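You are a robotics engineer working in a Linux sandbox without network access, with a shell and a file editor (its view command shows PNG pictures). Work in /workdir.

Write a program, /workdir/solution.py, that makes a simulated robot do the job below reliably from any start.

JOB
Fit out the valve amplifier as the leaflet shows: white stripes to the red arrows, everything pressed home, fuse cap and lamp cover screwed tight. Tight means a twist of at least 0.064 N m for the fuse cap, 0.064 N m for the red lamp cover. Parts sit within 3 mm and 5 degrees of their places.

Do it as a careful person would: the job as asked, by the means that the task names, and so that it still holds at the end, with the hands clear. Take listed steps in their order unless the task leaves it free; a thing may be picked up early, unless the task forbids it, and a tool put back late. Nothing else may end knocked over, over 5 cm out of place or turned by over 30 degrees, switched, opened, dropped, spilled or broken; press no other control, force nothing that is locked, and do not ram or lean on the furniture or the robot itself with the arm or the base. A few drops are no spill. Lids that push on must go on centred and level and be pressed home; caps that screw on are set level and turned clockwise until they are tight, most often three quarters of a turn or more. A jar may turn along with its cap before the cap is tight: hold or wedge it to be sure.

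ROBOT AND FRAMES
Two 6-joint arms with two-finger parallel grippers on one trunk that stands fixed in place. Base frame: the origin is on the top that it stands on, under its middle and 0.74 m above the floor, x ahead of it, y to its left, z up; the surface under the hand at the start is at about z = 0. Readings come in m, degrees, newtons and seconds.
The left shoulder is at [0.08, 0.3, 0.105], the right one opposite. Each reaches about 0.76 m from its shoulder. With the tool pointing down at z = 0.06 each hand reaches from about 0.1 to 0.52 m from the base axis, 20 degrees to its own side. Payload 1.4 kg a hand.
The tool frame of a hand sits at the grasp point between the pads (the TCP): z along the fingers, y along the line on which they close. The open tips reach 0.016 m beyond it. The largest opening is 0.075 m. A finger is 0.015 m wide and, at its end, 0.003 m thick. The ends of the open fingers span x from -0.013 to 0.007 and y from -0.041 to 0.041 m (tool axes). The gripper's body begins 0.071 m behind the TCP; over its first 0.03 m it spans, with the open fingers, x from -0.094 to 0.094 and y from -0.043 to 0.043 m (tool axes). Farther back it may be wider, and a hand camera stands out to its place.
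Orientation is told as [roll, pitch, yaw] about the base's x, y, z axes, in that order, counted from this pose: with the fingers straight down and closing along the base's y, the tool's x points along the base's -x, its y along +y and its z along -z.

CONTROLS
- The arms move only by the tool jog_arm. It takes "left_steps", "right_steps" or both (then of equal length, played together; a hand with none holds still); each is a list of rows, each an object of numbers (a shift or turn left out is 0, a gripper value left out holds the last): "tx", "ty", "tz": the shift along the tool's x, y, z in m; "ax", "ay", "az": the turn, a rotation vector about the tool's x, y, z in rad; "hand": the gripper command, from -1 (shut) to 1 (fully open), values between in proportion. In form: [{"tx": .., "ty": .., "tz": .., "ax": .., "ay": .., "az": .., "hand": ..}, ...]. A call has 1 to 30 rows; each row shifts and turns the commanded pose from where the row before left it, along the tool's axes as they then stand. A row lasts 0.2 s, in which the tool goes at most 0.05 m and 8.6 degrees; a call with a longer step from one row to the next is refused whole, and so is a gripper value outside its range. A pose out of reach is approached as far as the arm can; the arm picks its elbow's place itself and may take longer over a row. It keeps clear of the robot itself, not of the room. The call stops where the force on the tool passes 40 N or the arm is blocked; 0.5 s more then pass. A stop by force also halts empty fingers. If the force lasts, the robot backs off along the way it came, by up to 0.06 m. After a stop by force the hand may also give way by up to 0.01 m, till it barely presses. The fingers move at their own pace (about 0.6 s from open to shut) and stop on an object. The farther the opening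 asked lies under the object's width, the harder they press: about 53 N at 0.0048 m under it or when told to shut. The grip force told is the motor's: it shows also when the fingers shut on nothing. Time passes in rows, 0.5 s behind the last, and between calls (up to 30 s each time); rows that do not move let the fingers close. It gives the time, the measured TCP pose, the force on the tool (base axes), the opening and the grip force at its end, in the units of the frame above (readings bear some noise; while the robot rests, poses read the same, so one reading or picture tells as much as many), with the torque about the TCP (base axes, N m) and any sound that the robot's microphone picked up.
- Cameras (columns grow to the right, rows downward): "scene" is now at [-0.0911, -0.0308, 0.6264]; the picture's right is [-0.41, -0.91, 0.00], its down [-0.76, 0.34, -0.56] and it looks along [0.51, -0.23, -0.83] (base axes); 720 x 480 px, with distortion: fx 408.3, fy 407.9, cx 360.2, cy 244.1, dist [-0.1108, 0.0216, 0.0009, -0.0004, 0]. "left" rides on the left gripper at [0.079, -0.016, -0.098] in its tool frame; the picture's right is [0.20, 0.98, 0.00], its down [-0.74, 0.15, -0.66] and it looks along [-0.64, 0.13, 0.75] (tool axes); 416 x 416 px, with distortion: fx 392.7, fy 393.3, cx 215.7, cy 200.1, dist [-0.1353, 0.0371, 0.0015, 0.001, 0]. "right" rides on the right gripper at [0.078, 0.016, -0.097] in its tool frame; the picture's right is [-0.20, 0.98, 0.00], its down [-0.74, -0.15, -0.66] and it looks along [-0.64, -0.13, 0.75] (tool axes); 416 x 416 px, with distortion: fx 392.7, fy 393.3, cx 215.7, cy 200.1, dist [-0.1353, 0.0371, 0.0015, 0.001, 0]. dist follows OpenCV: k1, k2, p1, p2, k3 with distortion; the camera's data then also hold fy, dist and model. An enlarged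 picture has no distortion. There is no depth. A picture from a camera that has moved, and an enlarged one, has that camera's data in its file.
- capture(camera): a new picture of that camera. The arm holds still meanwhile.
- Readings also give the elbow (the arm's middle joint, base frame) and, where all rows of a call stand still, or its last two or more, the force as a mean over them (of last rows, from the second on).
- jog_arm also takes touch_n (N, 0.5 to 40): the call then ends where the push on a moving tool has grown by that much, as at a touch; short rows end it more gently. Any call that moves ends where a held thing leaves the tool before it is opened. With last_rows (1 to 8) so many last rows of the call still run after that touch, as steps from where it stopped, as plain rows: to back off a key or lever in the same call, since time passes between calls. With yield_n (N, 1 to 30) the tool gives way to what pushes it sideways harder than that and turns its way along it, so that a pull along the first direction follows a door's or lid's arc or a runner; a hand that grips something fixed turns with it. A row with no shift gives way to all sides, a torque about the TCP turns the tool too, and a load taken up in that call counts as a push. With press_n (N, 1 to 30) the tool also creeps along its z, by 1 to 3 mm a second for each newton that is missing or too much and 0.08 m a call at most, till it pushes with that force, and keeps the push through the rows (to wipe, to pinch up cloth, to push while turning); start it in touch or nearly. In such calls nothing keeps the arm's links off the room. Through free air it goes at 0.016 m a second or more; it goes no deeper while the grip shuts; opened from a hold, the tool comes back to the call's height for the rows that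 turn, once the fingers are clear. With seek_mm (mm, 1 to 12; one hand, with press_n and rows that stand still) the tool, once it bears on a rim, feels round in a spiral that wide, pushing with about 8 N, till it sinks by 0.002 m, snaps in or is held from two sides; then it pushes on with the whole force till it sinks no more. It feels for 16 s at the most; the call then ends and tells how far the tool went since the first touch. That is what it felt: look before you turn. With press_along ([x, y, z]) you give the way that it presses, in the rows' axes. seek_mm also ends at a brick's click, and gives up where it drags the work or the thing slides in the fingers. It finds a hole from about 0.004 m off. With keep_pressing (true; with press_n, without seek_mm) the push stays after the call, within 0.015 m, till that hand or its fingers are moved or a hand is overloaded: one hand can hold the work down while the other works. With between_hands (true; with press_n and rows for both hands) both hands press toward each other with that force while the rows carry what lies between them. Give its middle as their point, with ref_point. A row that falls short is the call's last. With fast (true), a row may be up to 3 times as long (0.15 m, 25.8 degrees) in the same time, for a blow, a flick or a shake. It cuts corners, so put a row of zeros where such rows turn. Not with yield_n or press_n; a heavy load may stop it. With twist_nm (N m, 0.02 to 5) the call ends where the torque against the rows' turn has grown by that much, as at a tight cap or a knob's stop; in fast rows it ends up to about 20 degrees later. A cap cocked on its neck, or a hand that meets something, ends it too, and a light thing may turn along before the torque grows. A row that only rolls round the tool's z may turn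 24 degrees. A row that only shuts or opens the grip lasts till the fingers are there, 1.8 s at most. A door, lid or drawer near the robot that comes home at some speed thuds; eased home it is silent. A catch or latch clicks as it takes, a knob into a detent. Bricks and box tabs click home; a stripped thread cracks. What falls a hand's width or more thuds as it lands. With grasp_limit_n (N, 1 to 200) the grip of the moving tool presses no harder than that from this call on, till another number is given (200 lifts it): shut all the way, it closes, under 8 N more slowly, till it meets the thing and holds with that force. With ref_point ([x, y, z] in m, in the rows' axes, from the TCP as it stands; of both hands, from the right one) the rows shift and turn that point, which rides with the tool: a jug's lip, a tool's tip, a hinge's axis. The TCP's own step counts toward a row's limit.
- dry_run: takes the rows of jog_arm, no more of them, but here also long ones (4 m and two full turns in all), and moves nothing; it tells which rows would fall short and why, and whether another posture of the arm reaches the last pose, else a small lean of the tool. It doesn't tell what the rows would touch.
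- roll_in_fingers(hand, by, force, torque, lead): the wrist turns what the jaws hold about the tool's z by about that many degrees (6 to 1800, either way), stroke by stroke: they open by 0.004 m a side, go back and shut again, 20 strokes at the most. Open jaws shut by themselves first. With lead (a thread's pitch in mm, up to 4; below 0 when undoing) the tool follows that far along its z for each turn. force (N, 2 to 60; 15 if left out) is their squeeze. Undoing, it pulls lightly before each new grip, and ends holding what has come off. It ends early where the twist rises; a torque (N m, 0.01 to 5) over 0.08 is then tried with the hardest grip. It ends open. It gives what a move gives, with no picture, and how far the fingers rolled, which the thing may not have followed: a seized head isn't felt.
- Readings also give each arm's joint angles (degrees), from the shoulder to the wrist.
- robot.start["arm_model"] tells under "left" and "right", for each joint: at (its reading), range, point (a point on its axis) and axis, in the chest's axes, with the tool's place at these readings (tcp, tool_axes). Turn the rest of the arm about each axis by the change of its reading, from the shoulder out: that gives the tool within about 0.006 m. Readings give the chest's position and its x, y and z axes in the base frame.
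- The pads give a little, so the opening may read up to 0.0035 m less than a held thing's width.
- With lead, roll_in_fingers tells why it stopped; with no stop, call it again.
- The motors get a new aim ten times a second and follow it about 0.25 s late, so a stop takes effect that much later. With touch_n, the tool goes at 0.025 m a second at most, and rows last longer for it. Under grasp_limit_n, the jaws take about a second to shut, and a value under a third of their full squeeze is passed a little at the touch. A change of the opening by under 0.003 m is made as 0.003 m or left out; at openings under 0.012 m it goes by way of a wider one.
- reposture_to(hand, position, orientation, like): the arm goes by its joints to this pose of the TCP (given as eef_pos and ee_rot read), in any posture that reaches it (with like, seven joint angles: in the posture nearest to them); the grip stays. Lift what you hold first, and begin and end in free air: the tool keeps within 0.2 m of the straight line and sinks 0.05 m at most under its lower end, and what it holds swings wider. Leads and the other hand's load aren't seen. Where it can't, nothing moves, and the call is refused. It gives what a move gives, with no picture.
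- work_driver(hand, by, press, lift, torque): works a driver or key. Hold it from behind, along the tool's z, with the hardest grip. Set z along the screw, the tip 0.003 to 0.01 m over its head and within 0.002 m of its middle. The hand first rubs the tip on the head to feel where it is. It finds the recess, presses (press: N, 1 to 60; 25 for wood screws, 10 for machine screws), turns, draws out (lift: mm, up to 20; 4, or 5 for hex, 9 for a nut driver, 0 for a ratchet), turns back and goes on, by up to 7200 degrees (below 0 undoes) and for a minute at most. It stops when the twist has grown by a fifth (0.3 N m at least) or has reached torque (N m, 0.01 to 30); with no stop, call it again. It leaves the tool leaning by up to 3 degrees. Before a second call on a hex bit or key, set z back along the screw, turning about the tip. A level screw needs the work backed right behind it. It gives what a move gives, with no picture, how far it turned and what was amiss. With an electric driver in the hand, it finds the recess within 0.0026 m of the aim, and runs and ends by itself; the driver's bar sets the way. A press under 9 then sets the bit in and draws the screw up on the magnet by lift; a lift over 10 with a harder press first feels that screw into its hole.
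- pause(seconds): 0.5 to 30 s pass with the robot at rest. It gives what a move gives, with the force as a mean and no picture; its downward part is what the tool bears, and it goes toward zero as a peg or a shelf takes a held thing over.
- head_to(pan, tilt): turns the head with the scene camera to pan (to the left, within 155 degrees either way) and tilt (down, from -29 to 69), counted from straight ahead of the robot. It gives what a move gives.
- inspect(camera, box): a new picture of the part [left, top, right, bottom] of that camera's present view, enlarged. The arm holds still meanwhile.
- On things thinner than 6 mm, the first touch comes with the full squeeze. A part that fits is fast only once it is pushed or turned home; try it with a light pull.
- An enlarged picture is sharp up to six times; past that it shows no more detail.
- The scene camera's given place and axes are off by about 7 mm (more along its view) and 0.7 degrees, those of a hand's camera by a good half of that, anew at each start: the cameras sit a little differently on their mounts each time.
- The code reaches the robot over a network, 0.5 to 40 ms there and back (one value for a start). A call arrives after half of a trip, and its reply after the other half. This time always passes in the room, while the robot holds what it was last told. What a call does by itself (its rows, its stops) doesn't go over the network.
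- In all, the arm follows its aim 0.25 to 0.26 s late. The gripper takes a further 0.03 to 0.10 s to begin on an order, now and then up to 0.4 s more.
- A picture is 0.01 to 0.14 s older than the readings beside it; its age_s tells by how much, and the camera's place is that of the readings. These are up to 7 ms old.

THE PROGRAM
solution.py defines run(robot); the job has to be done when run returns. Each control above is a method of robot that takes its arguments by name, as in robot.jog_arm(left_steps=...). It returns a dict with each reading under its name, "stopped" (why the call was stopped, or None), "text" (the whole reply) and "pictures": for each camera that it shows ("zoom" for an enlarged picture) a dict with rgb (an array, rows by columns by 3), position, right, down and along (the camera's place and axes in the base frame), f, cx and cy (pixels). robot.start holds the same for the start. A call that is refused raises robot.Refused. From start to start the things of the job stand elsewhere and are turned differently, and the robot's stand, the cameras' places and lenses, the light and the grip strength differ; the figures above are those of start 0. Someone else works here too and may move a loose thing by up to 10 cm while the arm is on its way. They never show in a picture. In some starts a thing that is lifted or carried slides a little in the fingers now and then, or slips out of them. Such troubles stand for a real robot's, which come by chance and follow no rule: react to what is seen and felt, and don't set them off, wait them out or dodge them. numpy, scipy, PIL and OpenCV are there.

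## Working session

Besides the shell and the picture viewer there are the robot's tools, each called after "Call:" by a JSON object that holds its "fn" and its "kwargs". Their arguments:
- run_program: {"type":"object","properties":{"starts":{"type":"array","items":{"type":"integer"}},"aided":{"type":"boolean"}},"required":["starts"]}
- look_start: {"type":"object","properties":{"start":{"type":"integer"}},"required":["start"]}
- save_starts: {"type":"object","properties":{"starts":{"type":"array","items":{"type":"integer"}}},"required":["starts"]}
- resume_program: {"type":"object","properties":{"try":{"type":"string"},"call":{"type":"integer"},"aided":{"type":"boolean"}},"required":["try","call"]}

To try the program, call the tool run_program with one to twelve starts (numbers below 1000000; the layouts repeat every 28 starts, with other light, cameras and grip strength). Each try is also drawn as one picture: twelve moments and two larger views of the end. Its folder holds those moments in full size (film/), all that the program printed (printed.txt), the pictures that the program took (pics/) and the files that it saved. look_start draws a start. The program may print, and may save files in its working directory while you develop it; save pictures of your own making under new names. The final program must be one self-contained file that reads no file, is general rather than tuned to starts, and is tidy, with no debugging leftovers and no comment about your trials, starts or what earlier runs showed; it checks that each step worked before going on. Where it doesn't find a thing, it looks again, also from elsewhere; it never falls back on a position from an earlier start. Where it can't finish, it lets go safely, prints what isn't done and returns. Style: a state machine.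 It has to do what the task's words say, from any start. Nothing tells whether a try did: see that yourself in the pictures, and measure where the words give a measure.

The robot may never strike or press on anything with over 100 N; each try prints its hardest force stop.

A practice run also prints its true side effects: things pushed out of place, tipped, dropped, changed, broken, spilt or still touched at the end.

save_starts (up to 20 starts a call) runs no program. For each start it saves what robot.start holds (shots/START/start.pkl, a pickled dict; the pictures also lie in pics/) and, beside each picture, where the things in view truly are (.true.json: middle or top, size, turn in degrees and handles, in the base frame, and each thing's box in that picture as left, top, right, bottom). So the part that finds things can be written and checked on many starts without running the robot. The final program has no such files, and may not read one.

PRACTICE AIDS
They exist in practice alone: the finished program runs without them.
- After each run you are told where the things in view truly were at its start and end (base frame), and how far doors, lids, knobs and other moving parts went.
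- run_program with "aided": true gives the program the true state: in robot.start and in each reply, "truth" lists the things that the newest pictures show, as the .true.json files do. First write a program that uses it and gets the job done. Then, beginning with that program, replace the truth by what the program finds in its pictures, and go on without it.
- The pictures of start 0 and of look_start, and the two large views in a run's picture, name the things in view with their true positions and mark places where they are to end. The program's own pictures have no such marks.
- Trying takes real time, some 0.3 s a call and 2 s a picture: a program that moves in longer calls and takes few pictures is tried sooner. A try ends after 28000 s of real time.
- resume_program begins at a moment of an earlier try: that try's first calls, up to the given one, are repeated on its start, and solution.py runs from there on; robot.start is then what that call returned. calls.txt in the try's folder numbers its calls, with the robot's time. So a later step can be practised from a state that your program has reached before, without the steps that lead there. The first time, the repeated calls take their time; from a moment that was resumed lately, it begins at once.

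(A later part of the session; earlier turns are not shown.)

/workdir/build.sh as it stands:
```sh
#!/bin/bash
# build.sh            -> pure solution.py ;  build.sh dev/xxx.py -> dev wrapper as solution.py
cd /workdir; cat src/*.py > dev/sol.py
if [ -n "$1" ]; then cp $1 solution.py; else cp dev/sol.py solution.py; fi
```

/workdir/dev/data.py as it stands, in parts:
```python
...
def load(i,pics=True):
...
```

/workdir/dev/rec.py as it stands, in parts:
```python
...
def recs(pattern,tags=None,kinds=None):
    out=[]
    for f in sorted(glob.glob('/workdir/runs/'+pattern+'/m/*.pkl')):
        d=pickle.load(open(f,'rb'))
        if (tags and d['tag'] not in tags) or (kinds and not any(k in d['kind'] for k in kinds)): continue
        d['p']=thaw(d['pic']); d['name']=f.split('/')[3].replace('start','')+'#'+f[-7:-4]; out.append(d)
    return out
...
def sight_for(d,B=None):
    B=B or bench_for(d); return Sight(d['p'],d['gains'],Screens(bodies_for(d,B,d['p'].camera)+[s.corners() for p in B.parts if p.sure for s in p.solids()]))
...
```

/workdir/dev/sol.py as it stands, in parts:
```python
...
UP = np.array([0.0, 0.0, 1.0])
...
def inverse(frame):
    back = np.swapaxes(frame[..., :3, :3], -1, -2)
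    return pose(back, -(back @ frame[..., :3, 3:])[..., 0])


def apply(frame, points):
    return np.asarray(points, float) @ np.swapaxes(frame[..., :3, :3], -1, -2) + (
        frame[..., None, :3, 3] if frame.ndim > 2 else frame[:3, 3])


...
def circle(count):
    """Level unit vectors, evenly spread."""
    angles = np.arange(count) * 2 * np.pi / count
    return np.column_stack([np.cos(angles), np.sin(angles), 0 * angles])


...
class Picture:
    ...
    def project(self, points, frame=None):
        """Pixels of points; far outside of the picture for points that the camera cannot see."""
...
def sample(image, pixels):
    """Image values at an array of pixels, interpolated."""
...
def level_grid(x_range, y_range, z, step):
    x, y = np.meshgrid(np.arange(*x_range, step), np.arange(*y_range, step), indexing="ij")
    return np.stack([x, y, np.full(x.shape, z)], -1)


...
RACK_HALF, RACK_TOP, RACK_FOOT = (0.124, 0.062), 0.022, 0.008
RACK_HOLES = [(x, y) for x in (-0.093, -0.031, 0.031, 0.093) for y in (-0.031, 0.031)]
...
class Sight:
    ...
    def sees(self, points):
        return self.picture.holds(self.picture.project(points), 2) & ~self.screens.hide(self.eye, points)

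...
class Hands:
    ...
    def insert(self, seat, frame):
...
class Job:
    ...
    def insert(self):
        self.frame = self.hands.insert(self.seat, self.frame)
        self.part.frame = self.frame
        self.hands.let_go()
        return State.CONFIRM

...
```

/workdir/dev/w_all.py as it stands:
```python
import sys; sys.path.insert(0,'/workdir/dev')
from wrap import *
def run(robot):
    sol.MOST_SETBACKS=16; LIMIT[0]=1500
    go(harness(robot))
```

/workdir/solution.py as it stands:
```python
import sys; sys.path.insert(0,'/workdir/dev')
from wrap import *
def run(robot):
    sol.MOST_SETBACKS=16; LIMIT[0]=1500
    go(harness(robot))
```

```bash
cd /workdir; grep -n "def level_grid" -A8 src/*.py | cut -d- -f3- ; grep -n "def sample" -A8 src/*.py | cut -d- -f3-; cat > /tmp/w/rk0.py <<'E'
import sys; sys.path.insert(0,'/workdir/dev')
from rec import *
R=[d for d in recs('025_start*') if d['p'].camera!='scene']
out=[]
for d in R:
    f=apply(inverse(d['rack']),d['frame'][:3,3])
    if abs(f[0])<.124 and abs(f[1])<.062 and d['frame'][2,2]>.8: out.append(d)
print(len(out))
pickle.dump([{k:v for k,v in d.items() if k!='p'} for d in out],open('/tmp/w/rackrecs.pkl','wb'))
ims=[]
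for d in out[::6][:24]:
    s=sight_for(d); p=d['p']
    g=apply(d['rack'],level_grid((-.15,.15),(-.085,.085),RACK_TOP,.0008).reshape(-1,3)); sh=level_grid((-.15,.15),(-.085,.085),RACK_TOP,.0008).shape[:2]
    im=sample(p.rgb,p.project(g)).reshape(*sh,3).copy(); m=s.sees(g+.001*UP).reshape(sh); im[~m]=im[~m]//3
    im=np.ascontiguousarray(im[...,::-1]).astype(np.uint8)
    if im.shape[0]>im.shape[1]: im=np.ascontiguousarray(im.transpose(1,0,2))
    for x,y in RACK_HOLES: cv2.circle(im,(int((x+.15)/.0008),int((y+.085)/.0008)),13,(0,255,0),1)
    cv2.putText(im,d['name']+d['tag'],(3,12),0,.45,(0,255,255)); ims.append(im)
while len(ims)%4: ims.append(0*ims[0])
cv2.imwrite('/tmp/a.png',np.vstack([np.hstack(ims[i:i+4]) for i in range(0,len(ims),4)]))
E
./build.sh dev/w_all.py >/dev/null; rm -f /tmp/a.png; python /tmp/w/rk0.py
```

```text
src/20_calibration.py:70:def level_grid(x_range, y_range, z, step):
    x, y = np.meshgrid(np.arange(*x_range, step), np.arange(*y_range, step), indexing="ij")
    return np.stack([x, y, np.full(x.shape, z)], -1)


def peak_of(scores):
    """Best score and its place between the cells, or None where that lies on the border."""
    i, j = np.unravel_index(np.argmax(scores), scores.shape)
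    if not (0 < i < scores.shape[0] - 1 and 0 < j < scores.shape[1] - 1):
src/20_calibration.py:61:def sample(image, pixels):
    """Image values at an array of pixels, interpolated."""
    flat = pixels.reshape(-1, 2).astype(np.float32)
    width = 1024
    padded = np.pad(flat, ((0, width - len(flat) % width), (0, 0))).reshape(-1, width, 2)
    values = cv2.remap(image, padded, None, cv2.INTER_LINEAR, borderMode=cv2.BORDER_REPLICATE)
    return values.reshape((-1,) + image.shape[2:])[:len(flat)].reshape(pixels.shape[:-1] + image.shape[2:])


162
```

View /tmp/a.png

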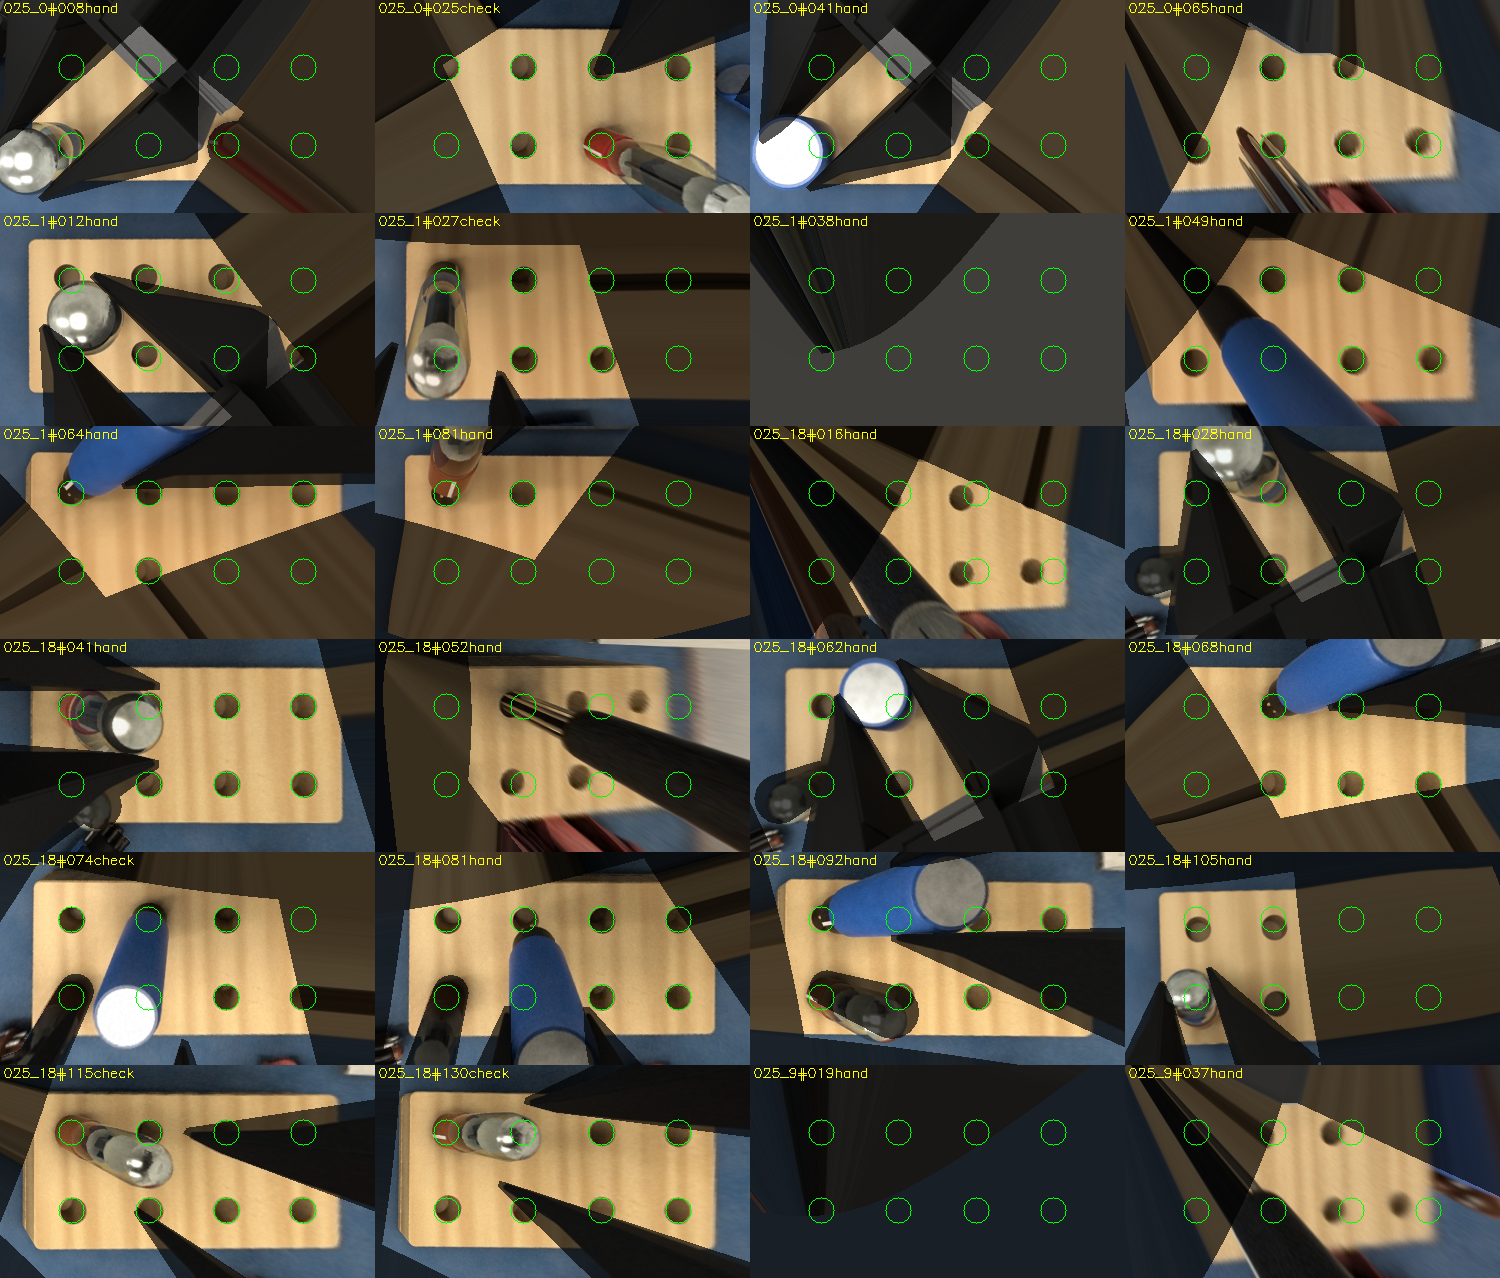

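```bash
cd /workdir; grep -l "left the tool" runs/*/log.txt runs/*/printed.txt 2>/dev/null; for f in $(grep -l "left the tool" runs/*/log.txt); do echo "== $f"; grep -B4 -m3 "! jog_arm.*left the tool" $f | cut -c1-170; done | head -70; grep -h "slipped" runs/*/log.txt | head; python - <<'E'
import pickle
s=pickle.load(open('/workdir/shots/0/start.pkl','rb'))
print([ (j['range']) for j in s['arm_model']['right']['joints']] if isinstance(s['arm_model']['right'],dict) and 'joints' in s['arm_model']['right'] else str(s['arm_model']['right'])[:900])
E
```

```text
runs/022_start4/log.txt
runs/024_start2/log.txt
runs/024_start4/log.txt
runs/025_start9/log.txt
runs/022_start4/printed.txt
runs/024_start2/printed.txt
runs/024_start4/printed.txt
runs/025_start9/printed.txt
== runs/022_start4/log.txt
 138    push 4 foot [ -64.3 -148.1   66.2] F [0.1 0.3 3.3]
 138 insert cpu 0.2 
 316    ! jog_arm stopped in row 5 (right hand): the torque grew by the amount asked; the commanded pose is now the measured one
 317 TROUBLE in fasten : the right arm did not get through its move: stopped in row 5 (right hand): the torque grew by the amount asked; the commanded pose is now the mea
 319    ! jog_arm stopped in row 3 (right hand): the held thing left the tool; the commanded pose is now the measured one
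== runs/024_start2/log.txt
 398 approach cpu 0.6 
 401    take w 31.9 miss [ 1.   0.4 -0.5] F [1.2 1.5 1.3] g 57.8
 403    inhand #54 q 0.69 reg 0 stripe 0 d [ 0.1 -1.4  0.3] [-0.6 -0.4  0. ] foot [ -6.4 382.3  43. ] err [-2.2  1.9  0.4] tyaw -149/120 ttilt 90
 403 grasp cpu 0.2 
 405    ! jog_arm stopped in row 6 (left hand): the held thing left the tool; the commanded pose is now the measured one
== runs/024_start4/log.txt
 327    CONFIRM #21 fuse cap q 0.60 d [-0.9  0.3 -3.8] tilt 0.6 err [-0.1  0.   3. ] tyaw -12/-106 ttilt 0 
 339    stroke of 20 at 19 T [-1.  8. 18.] F [3.8 1.6 1.8] w 0.0186 z 97.1
 349    stroke of 20 at 19 T [ 7. 14. 24.] F [6.1 2.  3. ] w 0.0186 z 97.5
 360    stroke of 20 at 19 T [ 0.  0. 13.] F [2.3 0.3 0.9] w 0.0186 z 96.7
 370    ! jog_arm stopped in row 18 (right hand): the held thing left the tool; the commanded pose is now the measured one
--
 423    stroke of 18 at 17 T [-7.  5. 13.] F [4.9 1.4 2.2] w 0.019 z 98.7
 432    stroke of 18 at 17 T [ -6. -10.  24.] F [3.3 1.6 3.5] w 0.019 z 98.4
 442    stroke of 18 at 17 T [ 1.  3. 29.] F [ 4.6 -0.2  2.9] w 0.019 z 98.3
 452    stroke of 18 at 17 T [-6. -9. 20.] F [-1.5 -1.8 -0.1] w 0.019 z 99.2
 461    ! jog_arm stopped in row 18 (right hand): the held thing left the tool; the commanded pose is now the measured one
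== runs/025_start9/log.txt
 580    push 4.0 foot [-92.3 248.3  19.4] F [0.3 0.8 1.5]
 580    slide [-0.9 -0.5  0. ] -> False foot [-92.3 248.3  19.4] aim [-82.  255.3   8. ]
 580    inhand #76 q 0.55 reg 0 stripe 0 d [ -0.1 -23.7   1.4] [-15.8   0.   -0. ] foot [-71.8 260.1  20.6] err [-2.5 -1.6  2.2] tyaw -150/119 ttilt 14
 580    rack n 2 d [ 6.7 -0.1] 0.0
 584    ! jog_arm stopped in row 3 (left hand): the held thing left the tool; the commanded pose is now the measured one
{'at': [-78.72, 17.25, 0.0, 86.33, 76.51, 90.31, -78.06], 'range': [[-148.0, 173.0], [-88.0, 118.0], [0.0, 0.0], [2.0, 175.0], [-88.0, 88.0], [2.0, 178.0], [-118.0, 118.0]], 'point': [[0.06, -0.3, -0.0409], [0.0639, -0.3196, 0.0], [0.0639, -0.3196, 0.0], [0.0793, -0.3964, 0.2522], [0.1286, -0.6438, 0.2529], [0.1363, -0.6824, 0.1789], [0.1284, -0.6436, 0.1436]], 'axis': [[0.0, 0.0, 1.0], [0.9807, 0.1956, 0.0], [0.0, 0.0, 0.0], [0.9807, 0.1956, 0.0], [0.9807, 0.1956, 0.0], [-0.1956, 0.9807, 0.0016], [-0.0056, 0.0005, -1.0]], 'slides': [False, False, False, False, False, False, False], 'tcp': [0.0836, -0.6431, 0.0129], 'tool_axes': [[-0.9999, 0.0115, 0.0056], [0.0115, 0.9999, 0.0004], [-0.0056, 0.0005, -1.0]]}
```

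```bash
cd /workdir; cut -c1-200 runs/025_start18/log.txt | awk '($1>=1136 && $1<=1160) || ($1>=1214 && $1<=1245) || ($1>=1079 && $1<=1086)' | grep -v " cpu 0.0"; sed -n '/^class Calibration/,$p' src/20_calibration.py
```

```text
1079    take w 33.3 miss [-0.4 -2.   2.1] F [ 0.3 -1.4  0.5] g 57.7
1080    inhand #153 q 0.62 reg 0 stripe 1 d [ 0.7 -0.   0.3] [-0.4 -0.1  0. ] foot [-233.9 -313.6   35.1] err [ 1.8 -4.2  4.1] tyaw 132/45 ttilt 1
1080 grasp cpu 0.3 
1085 carry cpu 0.5 -> SEAT [-2. 74. 57.] toolz [ 20.6  18.  -96.2]
1085    inhand #154 q 0.70 reg 0 stripe 1 d [ 0.4 -0.4  0.1] [ 0.1 -0.1 -0. ] foot [ -7.5  70.6 134.4] err [-1.1 -0.1 -0.6] tyaw -64/-151 ttilt 1
1085 TROUBLE in insert : the valve shield sits too differently in the fingers
1138 carry cpu 1.3 -> SEAT [-2. 74. 57.] toolz [ 72.6 -20.8 -65.6]
1138    inhand #164 q 0.68 reg 0 stripe 1 d [-0.4  0.6  0.1] [0.2 0.1 0. ] foot [ -4.3  72.7 134.5] err [ 0.2 -1.4  0.5] tyaw 171/75 ttilt 0
1147    lower -> True foot [-1.  72.8 59.9] aim [-2. 74. 57.]
1148    push 9 foot [-3.4 73.4 58. ] F [1.9 0.5 8.6]
1149    push 18 foot [-6.5 73.9 54.6] F [ 4.2  0.1 14.5]
1151    push 20 foot [-7.4 74.1 52.9] F [ 2.8  1.  17.3]
1152    push 24 foot [-9.3 73.5 50.1] F [ 1.5 -0.5 19.7]
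1153    push 28 foot [-10.1  73.5  49. ] F [-0.2 -2.8 22.8]
1153 TROUBLE in insert : the valve shield does not go home
1156    ! jog_arm heard: pop | stops so far: 1
1160 carry cpu 0.6 -> stand [-204.2 -248.9    0. ] toolz [ 72.1 -20.  -66.4]
1160    inhand #165 q 0.75 reg 0 stripe 1 d [ 0.2 -0.  -0.1] [ 0.1 -0.1 -0. ] foot [-208.  -249.7   21.3] err [ 2.1 -2.6  4.3] tyaw 171/76 ttilt 0
1216 carry cpu 0.6 -> SEAT [ -2. 136.  57.] toolz [ -6.9  12.4 -99. ]
1216    inhand #172 q 0.67 reg 0 stripe 1 d [ 0.1 -0.  -0.3] [-0. -0.  0.] foot [ -3.6 133.2 135.5] err [-0.3 -0.8 -0.5] tyaw 12/-76 ttilt 1
1226    lower -> True foot [ -1.9 135.2  75.4] aim [ -2. 136.  57.]
1227    push 9 foot [ -3.5 135.   75.8] F [-0.4 -1.1  7.9]
1228    push 18 foot [ -4.6 135.2  74.7] F [ 1.7 -0.1 17.7]
1229    ! jog_arm heard: pop | stops so far: 2, the hardest at 40 N | stopped in row 3 (right hand): the force on the tool passed its limit at 40 N (the readings are from after the stop); the commande
1229 TROUBLE in insert : the right arm has stopped: stopped in row 3 (right hand): the force on the tool passed its limit at 40 N (the readings are from after the stop); the commanded pose is now the 
1239 carry cpu 0.5 -> stand [-228.3 -324.2    0. ] toolz [-14.7  -5.  -98.8]
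1239    inhand #173 q 0.61 reg 0 stripe 1 d [-0.5  0.3  0.4] [ 0.2 -0.1 -0. ] foot [-230.6 -325.    29.5] err [ 1.2 -3.9  3.5] tyaw 88/1 ttilt 1
1240    inhand #174 q 0.66 reg 0 stripe 1 d [ 0.4  0.1 -0.2] [0. 0. 0.] foot [-229.1 -322.5   18.4] err [ 0.5 -3.7  4.4] tyaw 88/0 ttilt 2
1245 set_down cpu 0.5 
1245 choose cpu 3.0 === valve shield at [-228.3 -324.2   35. ] stands 1 may_seat 1 cost 0.9 right
class Calibration:
    """A Kalman filter over the chassis' pose, the cameras' mounts and the errors of the joints.

    Each camera also has a passing error that is forgotten as its joints move on, so that
    the latest look at the chassis counts most while the arm stays near that posture.
    """

    PASSING = {"scene": np.array([3e-4] * 3 + [0.03 * DEG] * 3), "arm": np.array([0.1, 0.06, 0.06, 0.12, 0.14, 0.1]) * DEG}
    MOUNT_SPREAD = [0.003, 0.003, 0.008] + [0.35 * DEG] * 3

    def __init__(self, start):
        blocks = {"chassis": ([0, 0, 0], [0.02, 0.02, 0.05]),
                  "scene mount": ([0] * 6, [0.005, 0.005, 0.015] + [0.6 * DEG] * 3),
                  "scene passing": ([0] * 6, self.PASSING["scene"])}
        self.nominal_mount, self.joints, self.play = {}, {}, {}
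        for side in SIDES:
            blocks[side + " mount"] = ([0] * 6, self.MOUNT_SPREAD)
            blocks[side + " zero"] = ([0] * 6, np.array([0.7, 0.7, 0.7, 1.5, 1.5, 2.5]) * DEG)
            blocks[side + " flex"] = (np.array([0, 0.03, 0.03, 0.3, 0.3, 0]) * DEG, np.array([0, 0.05, 0.05, 0.3, 0.3, 0]) * DEG)
            blocks[side + " play"] = (np.array([0.12, 0.03, 0.02, 0.02, 0.05, 0.04]) * DEG,
                                      np.array([0.06, 0.02, 0.02, 0.04, 0.05, 0.05]) * DEG)
            blocks[side + " sag"] = (np.array([0, 0, 0, 0.11, 0.15, 0]) * DEG, np.array([0, 0, 0, 0.1, 0.1, 0]) * DEG)
            blocks[side + " passing"] = ([0] * 6, self.PASSING["arm"])
            tool = read_tool(start, side)
            self.nominal_mount[side] = inverse(tool) @ Picture(side, start["pictures"][side]).told
            self.joints[side], self.play[side] = joints_for(side, tool), np.zeros(6)
        ends = np.cumsum([len(mean) for mean, _ in blocks.values()])
        self.at = {name: np.arange(end - len(blocks[name][0]), end) for name, end in zip(blocks, ends)}
        self.state = np.concatenate([mean for mean, _ in blocks.values()]).astype(float)
        self.covariance = np.diag(np.concatenate([spread for _, spread in blocks.values()]) ** 2 + 1e-14)

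    @property
    def chassis(self):
        return flat_pose(*self.state[self.at["chassis"]])

    def forget(self, block, kept, spread):
        index = self.at[block]
        self.state[index] *= kept
        gain = np.ones(len(self.state))
        gain[index] = kept
        self.covariance *= np.outer(gain, gain)
        self.covariance[index, index] += (1 - np.square(kept)) * np.square(spread)

    def place_chassis(self, x, y, yaw):
        self.forget("chassis", 0.0, [0.015, 0.015, 0.04])
        self.state[self.at["chassis"]] = x, y, yaw

    def head_moved(self):
        self.forget("scene passing", 0.0, self.PASSING["scene"])

    def arm_moved(self, side, joints):
        change = joints - self.joints[side]
        self.joints[side] = joints
        self.play[side] = np.clip(self.play[side] - change / (0.15 * DEG), -1, 1)
        self.forget(side + " passing", np.exp(-abs(change) / (12 * DEG)), self.PASSING["arm"])

    def joint_errors(self, side, torques, state=None):
        state = self.state if state is None else state
        zero, flex, play, sag, passing = (state[self.at[f"{side} {name}"]] for name in ("zero", "flex", "play", "sag", "passing"))
        return zero + flex * torques + play * self.play[side] + sag * np.tanh(torques / 0.1) + passing

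    def true_joints(self, side, read):
        return read + self.joint_errors(side, gravity_torques(side, read))

    def read_joints(self, side, true):
        rough = true - self.joint_errors(side, gravity_torques(side, true))
        return true - self.joint_errors(side, gravity_torques(side, rough))

    def mount(self, side, state=None):
        state = self.state if state is None else state
        return self.nominal_mount[side] @ from_step(state[self.at[side + " mount"]])

    def camera_model(self, picture):
        """The camera's true pose as a function of the filter's state."""
        side = picture.camera
        if side == "scene":
            return lambda state: picture.told @ from_step(state[self.at["scene mount"]] + state[self.at["scene passing"]])
        read = joints_for(side, picture.told @ inverse(self.nominal_mount[side]))
        torques = gravity_torques(side, read)
        return lambda state: tool_pose(side, read + self.joint_errors(side, torques, state)) @ self.mount(side, state)

    def locate(self, picture):
        picture.frame = self.camera_model(picture)(self.state)

    def fitted(self, picture, camera, points, pixels, noise):
        """State, covariance and pixel misses after taking in where points show; camera gives its pose among them for a state."""
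        used = np.concatenate([index for name, index in self.at.items() if name.startswith((picture.camera, "chassis"))])
        state, weights = self.state.copy(), np.ones(len(points))
        for turn in range(4):
            frame = camera(state)
            if turn < 2:
                moves = np.zeros((6, len(state)))
                moves[:, used] = step_between(frame, np.array([camera(state + 1e-5 * e) for e in np.eye(len(state))[used]])).T / 1e-5
            expected, pixel_slopes = slopes(lambda step: picture.project(points, frame @ from_step(step)), np.zeros(6))
            misses = np.linalg.norm(pixels - expected, axis=1)
            if turn:
                weights = 1 / (1 + (misses / (2.5 * noise)) ** 2) ** 2
            scale = (np.sqrt(weights) / noise)[:, None]
            rows, triangle = np.linalg.qr((pixel_slopes * scale[..., None]).reshape(-1, 6))
            measure = triangle @ moves
            gain = np.linalg.solve(measure @ self.covariance @ measure.T + np.eye(len(measure)), measure @ self.covariance).T
            state = self.state + gain @ (rows.T @ ((pixels - expected) * scale).ravel() + measure @ (state - self.state))
        covariance = self.covariance - gain @ measure @ self.covariance
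        return state, (covariance + covariance.T) / 2, misses

    def take_in(self, picture, screens, reach=None):
        """Refines the calibration from a picture of the chassis; returns how many marks agree."""
        camera = self.camera_model(picture)

        def over_chassis(state):
            return inverse(flat_pose(*state[self.at["chassis"]])) @ camera(state)

        self.locate(picture)
        chassis, count = self.chassis, 0
        scale = picture.scale_at(chassis[:3, 3] + UP * DECK_Z)
        for search in ([reach, 0.004] if reach else []):
            points, pixels = chassis_marks(picture, chassis, screens, search)
            if len(points) < 2:
                break
            state = self.fitted(picture, over_chassis, points, pixels, max(0.0008 / scale, 0.5))[0]
            picture.frame, chassis = camera(state), flat_pose(*state[self.at["chassis"]])
        points, pixels = chassis_marks(picture, chassis, screens)
        if len(points) >= 5:
            noise = max(0.00015 / scale, 0.35)
            state, covariance, misses = self.fitted(picture, over_chassis, points, pixels, noise)
            count = int(np.sum(misses < 2.5 * noise))
            if count >= max(5, 0.6 * len(points)):
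                self.state, self.covariance = state, covariance
            else:
                count = 0
        self.locate(picture)
        return count

    def take_in_fingertips(self, pictures, opening):
        """Refines a hand camera's mount from the open fingers, which are dark in all of its pictures."""
        lens, side, half, reach = pictures[0], pictures[0].camera, 26, 14
        shade = np.minimum(np.max([picture.rgb.max(2) for picture in pictures], 0), 110).astype(np.float32)
        state, covariance = self.state, self.covariance
        for _ in range(2):
            tips, pixels = [], []
            for outline in ((FINGERTIP + (0, opening / 2, 0)) * (1, sign, 1) for sign in (-1, 1)):
                corners = lens.project(outline, self.mount(side, state))
                centre = np.round(corners[0] + (0, 15))
                drawing = np.full((8 * (2 * half + 1),) * 2, 255, np.uint8)
                cv2.fillPoly(drawing, [np.round(8 * (corners - centre + half) + 3.5).astype(np.int32)], 0)
                drawing = cv2.resize(drawing, None, fx=1 / 8, fy=1 / 8, interpolation=cv2.INTER_AREA).astype(np.float32)
                patch = cv2.getRectSubPix(shade, (2 * (half + reach) + 1,) * 2, tuple(centre))
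                found = peak_of(cv2.matchTemplate(patch, drawing, cv2.TM_CCOEFF_NORMED))
                if found and found[0] > 0.85:
                    tips.append(outline[0])
                    pixels.append(corners[0] + found[1][::-1] - reach)
            if len(tips) < 2:
                return False
            state, covariance, _ = self.fitted(lens, functools.partial(self.mount, side), np.array(tips), np.array(pixels), 0.6)
        self.state, self.covariance = state, covariance
        return True

    def take_in_level(self, picture, point, level):
        """Refines the calibration from a point that is known to lie at a level; returns the change of the camera's pose."""
        camera, before = self.camera_model(picture), inverse(picture.frame)
        height, measure = slopes(lambda state: apply(camera(state) @ before, point)[2], self.state)
        gain = self.covariance @ measure / (measure @ self.covariance @ measure + 0.0015 ** 2)
        self.state = self.state + gain * np.clip(level - height, -0.005, 0.005)
        self.covariance = self.covariance - np.outer(gain, measure @ self.covariance)
        self.locate(picture)
        return picture.frame @ before

    def fix_chassis(self):
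        """From now on the chassis is where it is now thought to be, and all else is told against it."""
        index = self.at["chassis"]
        shared = self.covariance[:, index]
        self.covariance = self.covariance - shared @ np.linalg.solve(shared[index], shared.T) + 1e-14 * np.eye(len(self.state))


def read_tool(reply, side):
    turn = Rotation.from_euler("xyz", reply[side + "_ee_rot"], degrees=True).as_matrix()
    return pose(turn @ TOOL_DOWN, reply[side + "_eef_pos"])


def find_chassis(picture):
    """The chassis' x, y and yaw from its eight white sockets in a wide picture, or None."""
    step = 0.003
    grid = level_grid((0.0, 0.8), (-0.8, 0.8), SOCKET_Z, step)
    pixels = picture.project(grid)
    grey = sample(picture.rgb.min(2).astype(np.float32), pixels) * picture.holds(pixels)
    socket = pattern(0.024, step, 0.5, [(0, 0, 0.0158, 1), (0, 0, 0.005, 0.4)])
    match = cv2.matchTemplate(np.pad(grey.astype(np.float32), len(socket) // 2), socket, cv2.TM_CCOEFF_NORMED)
    match = cv2.dilate(np.clip(np.nan_to_num(match), 0, 1), np.ones((2, 2))) ** 2
    best = (0.0, None)
    for yaw in np.arange(-45, 45.1, 1.5) * DEG:
        offsets = np.round(np.array(FRONT_SOCKETS + BACK_SOCKETS) @ axis_turn(2, yaw)[:2, :2].T / step).astype(int)
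        total = sum(np.roll(match, -offset, (0, 1)) for offset in offsets)
        cell = np.unravel_index(np.argmax(total), total.shape)
        best = max(best, (total[cell], (*grid[cell][:2], yaw)), key=lambda entry: entry[0])
    return best[1] if best[0] > 2.5 else None
```

```bash
cd /workdir; ls; wc -l src/*
```

```text
bak
build.sh
dev
mont.py
pics
runs
shots
solution.py
src
start0
   194 src/10_geometry.py
   331 src/20_calibration.py
   227 src/30_rig.py
   249 src/40_space.py
   319 src/50_parts.py
   401 src/60_vision.py
   207 src/65_edges.py
   338 src/70_plan.py
   296 src/80_eyes.py
   254 src/85_hands.py
   275 src/90_job.py
  3091 total
```

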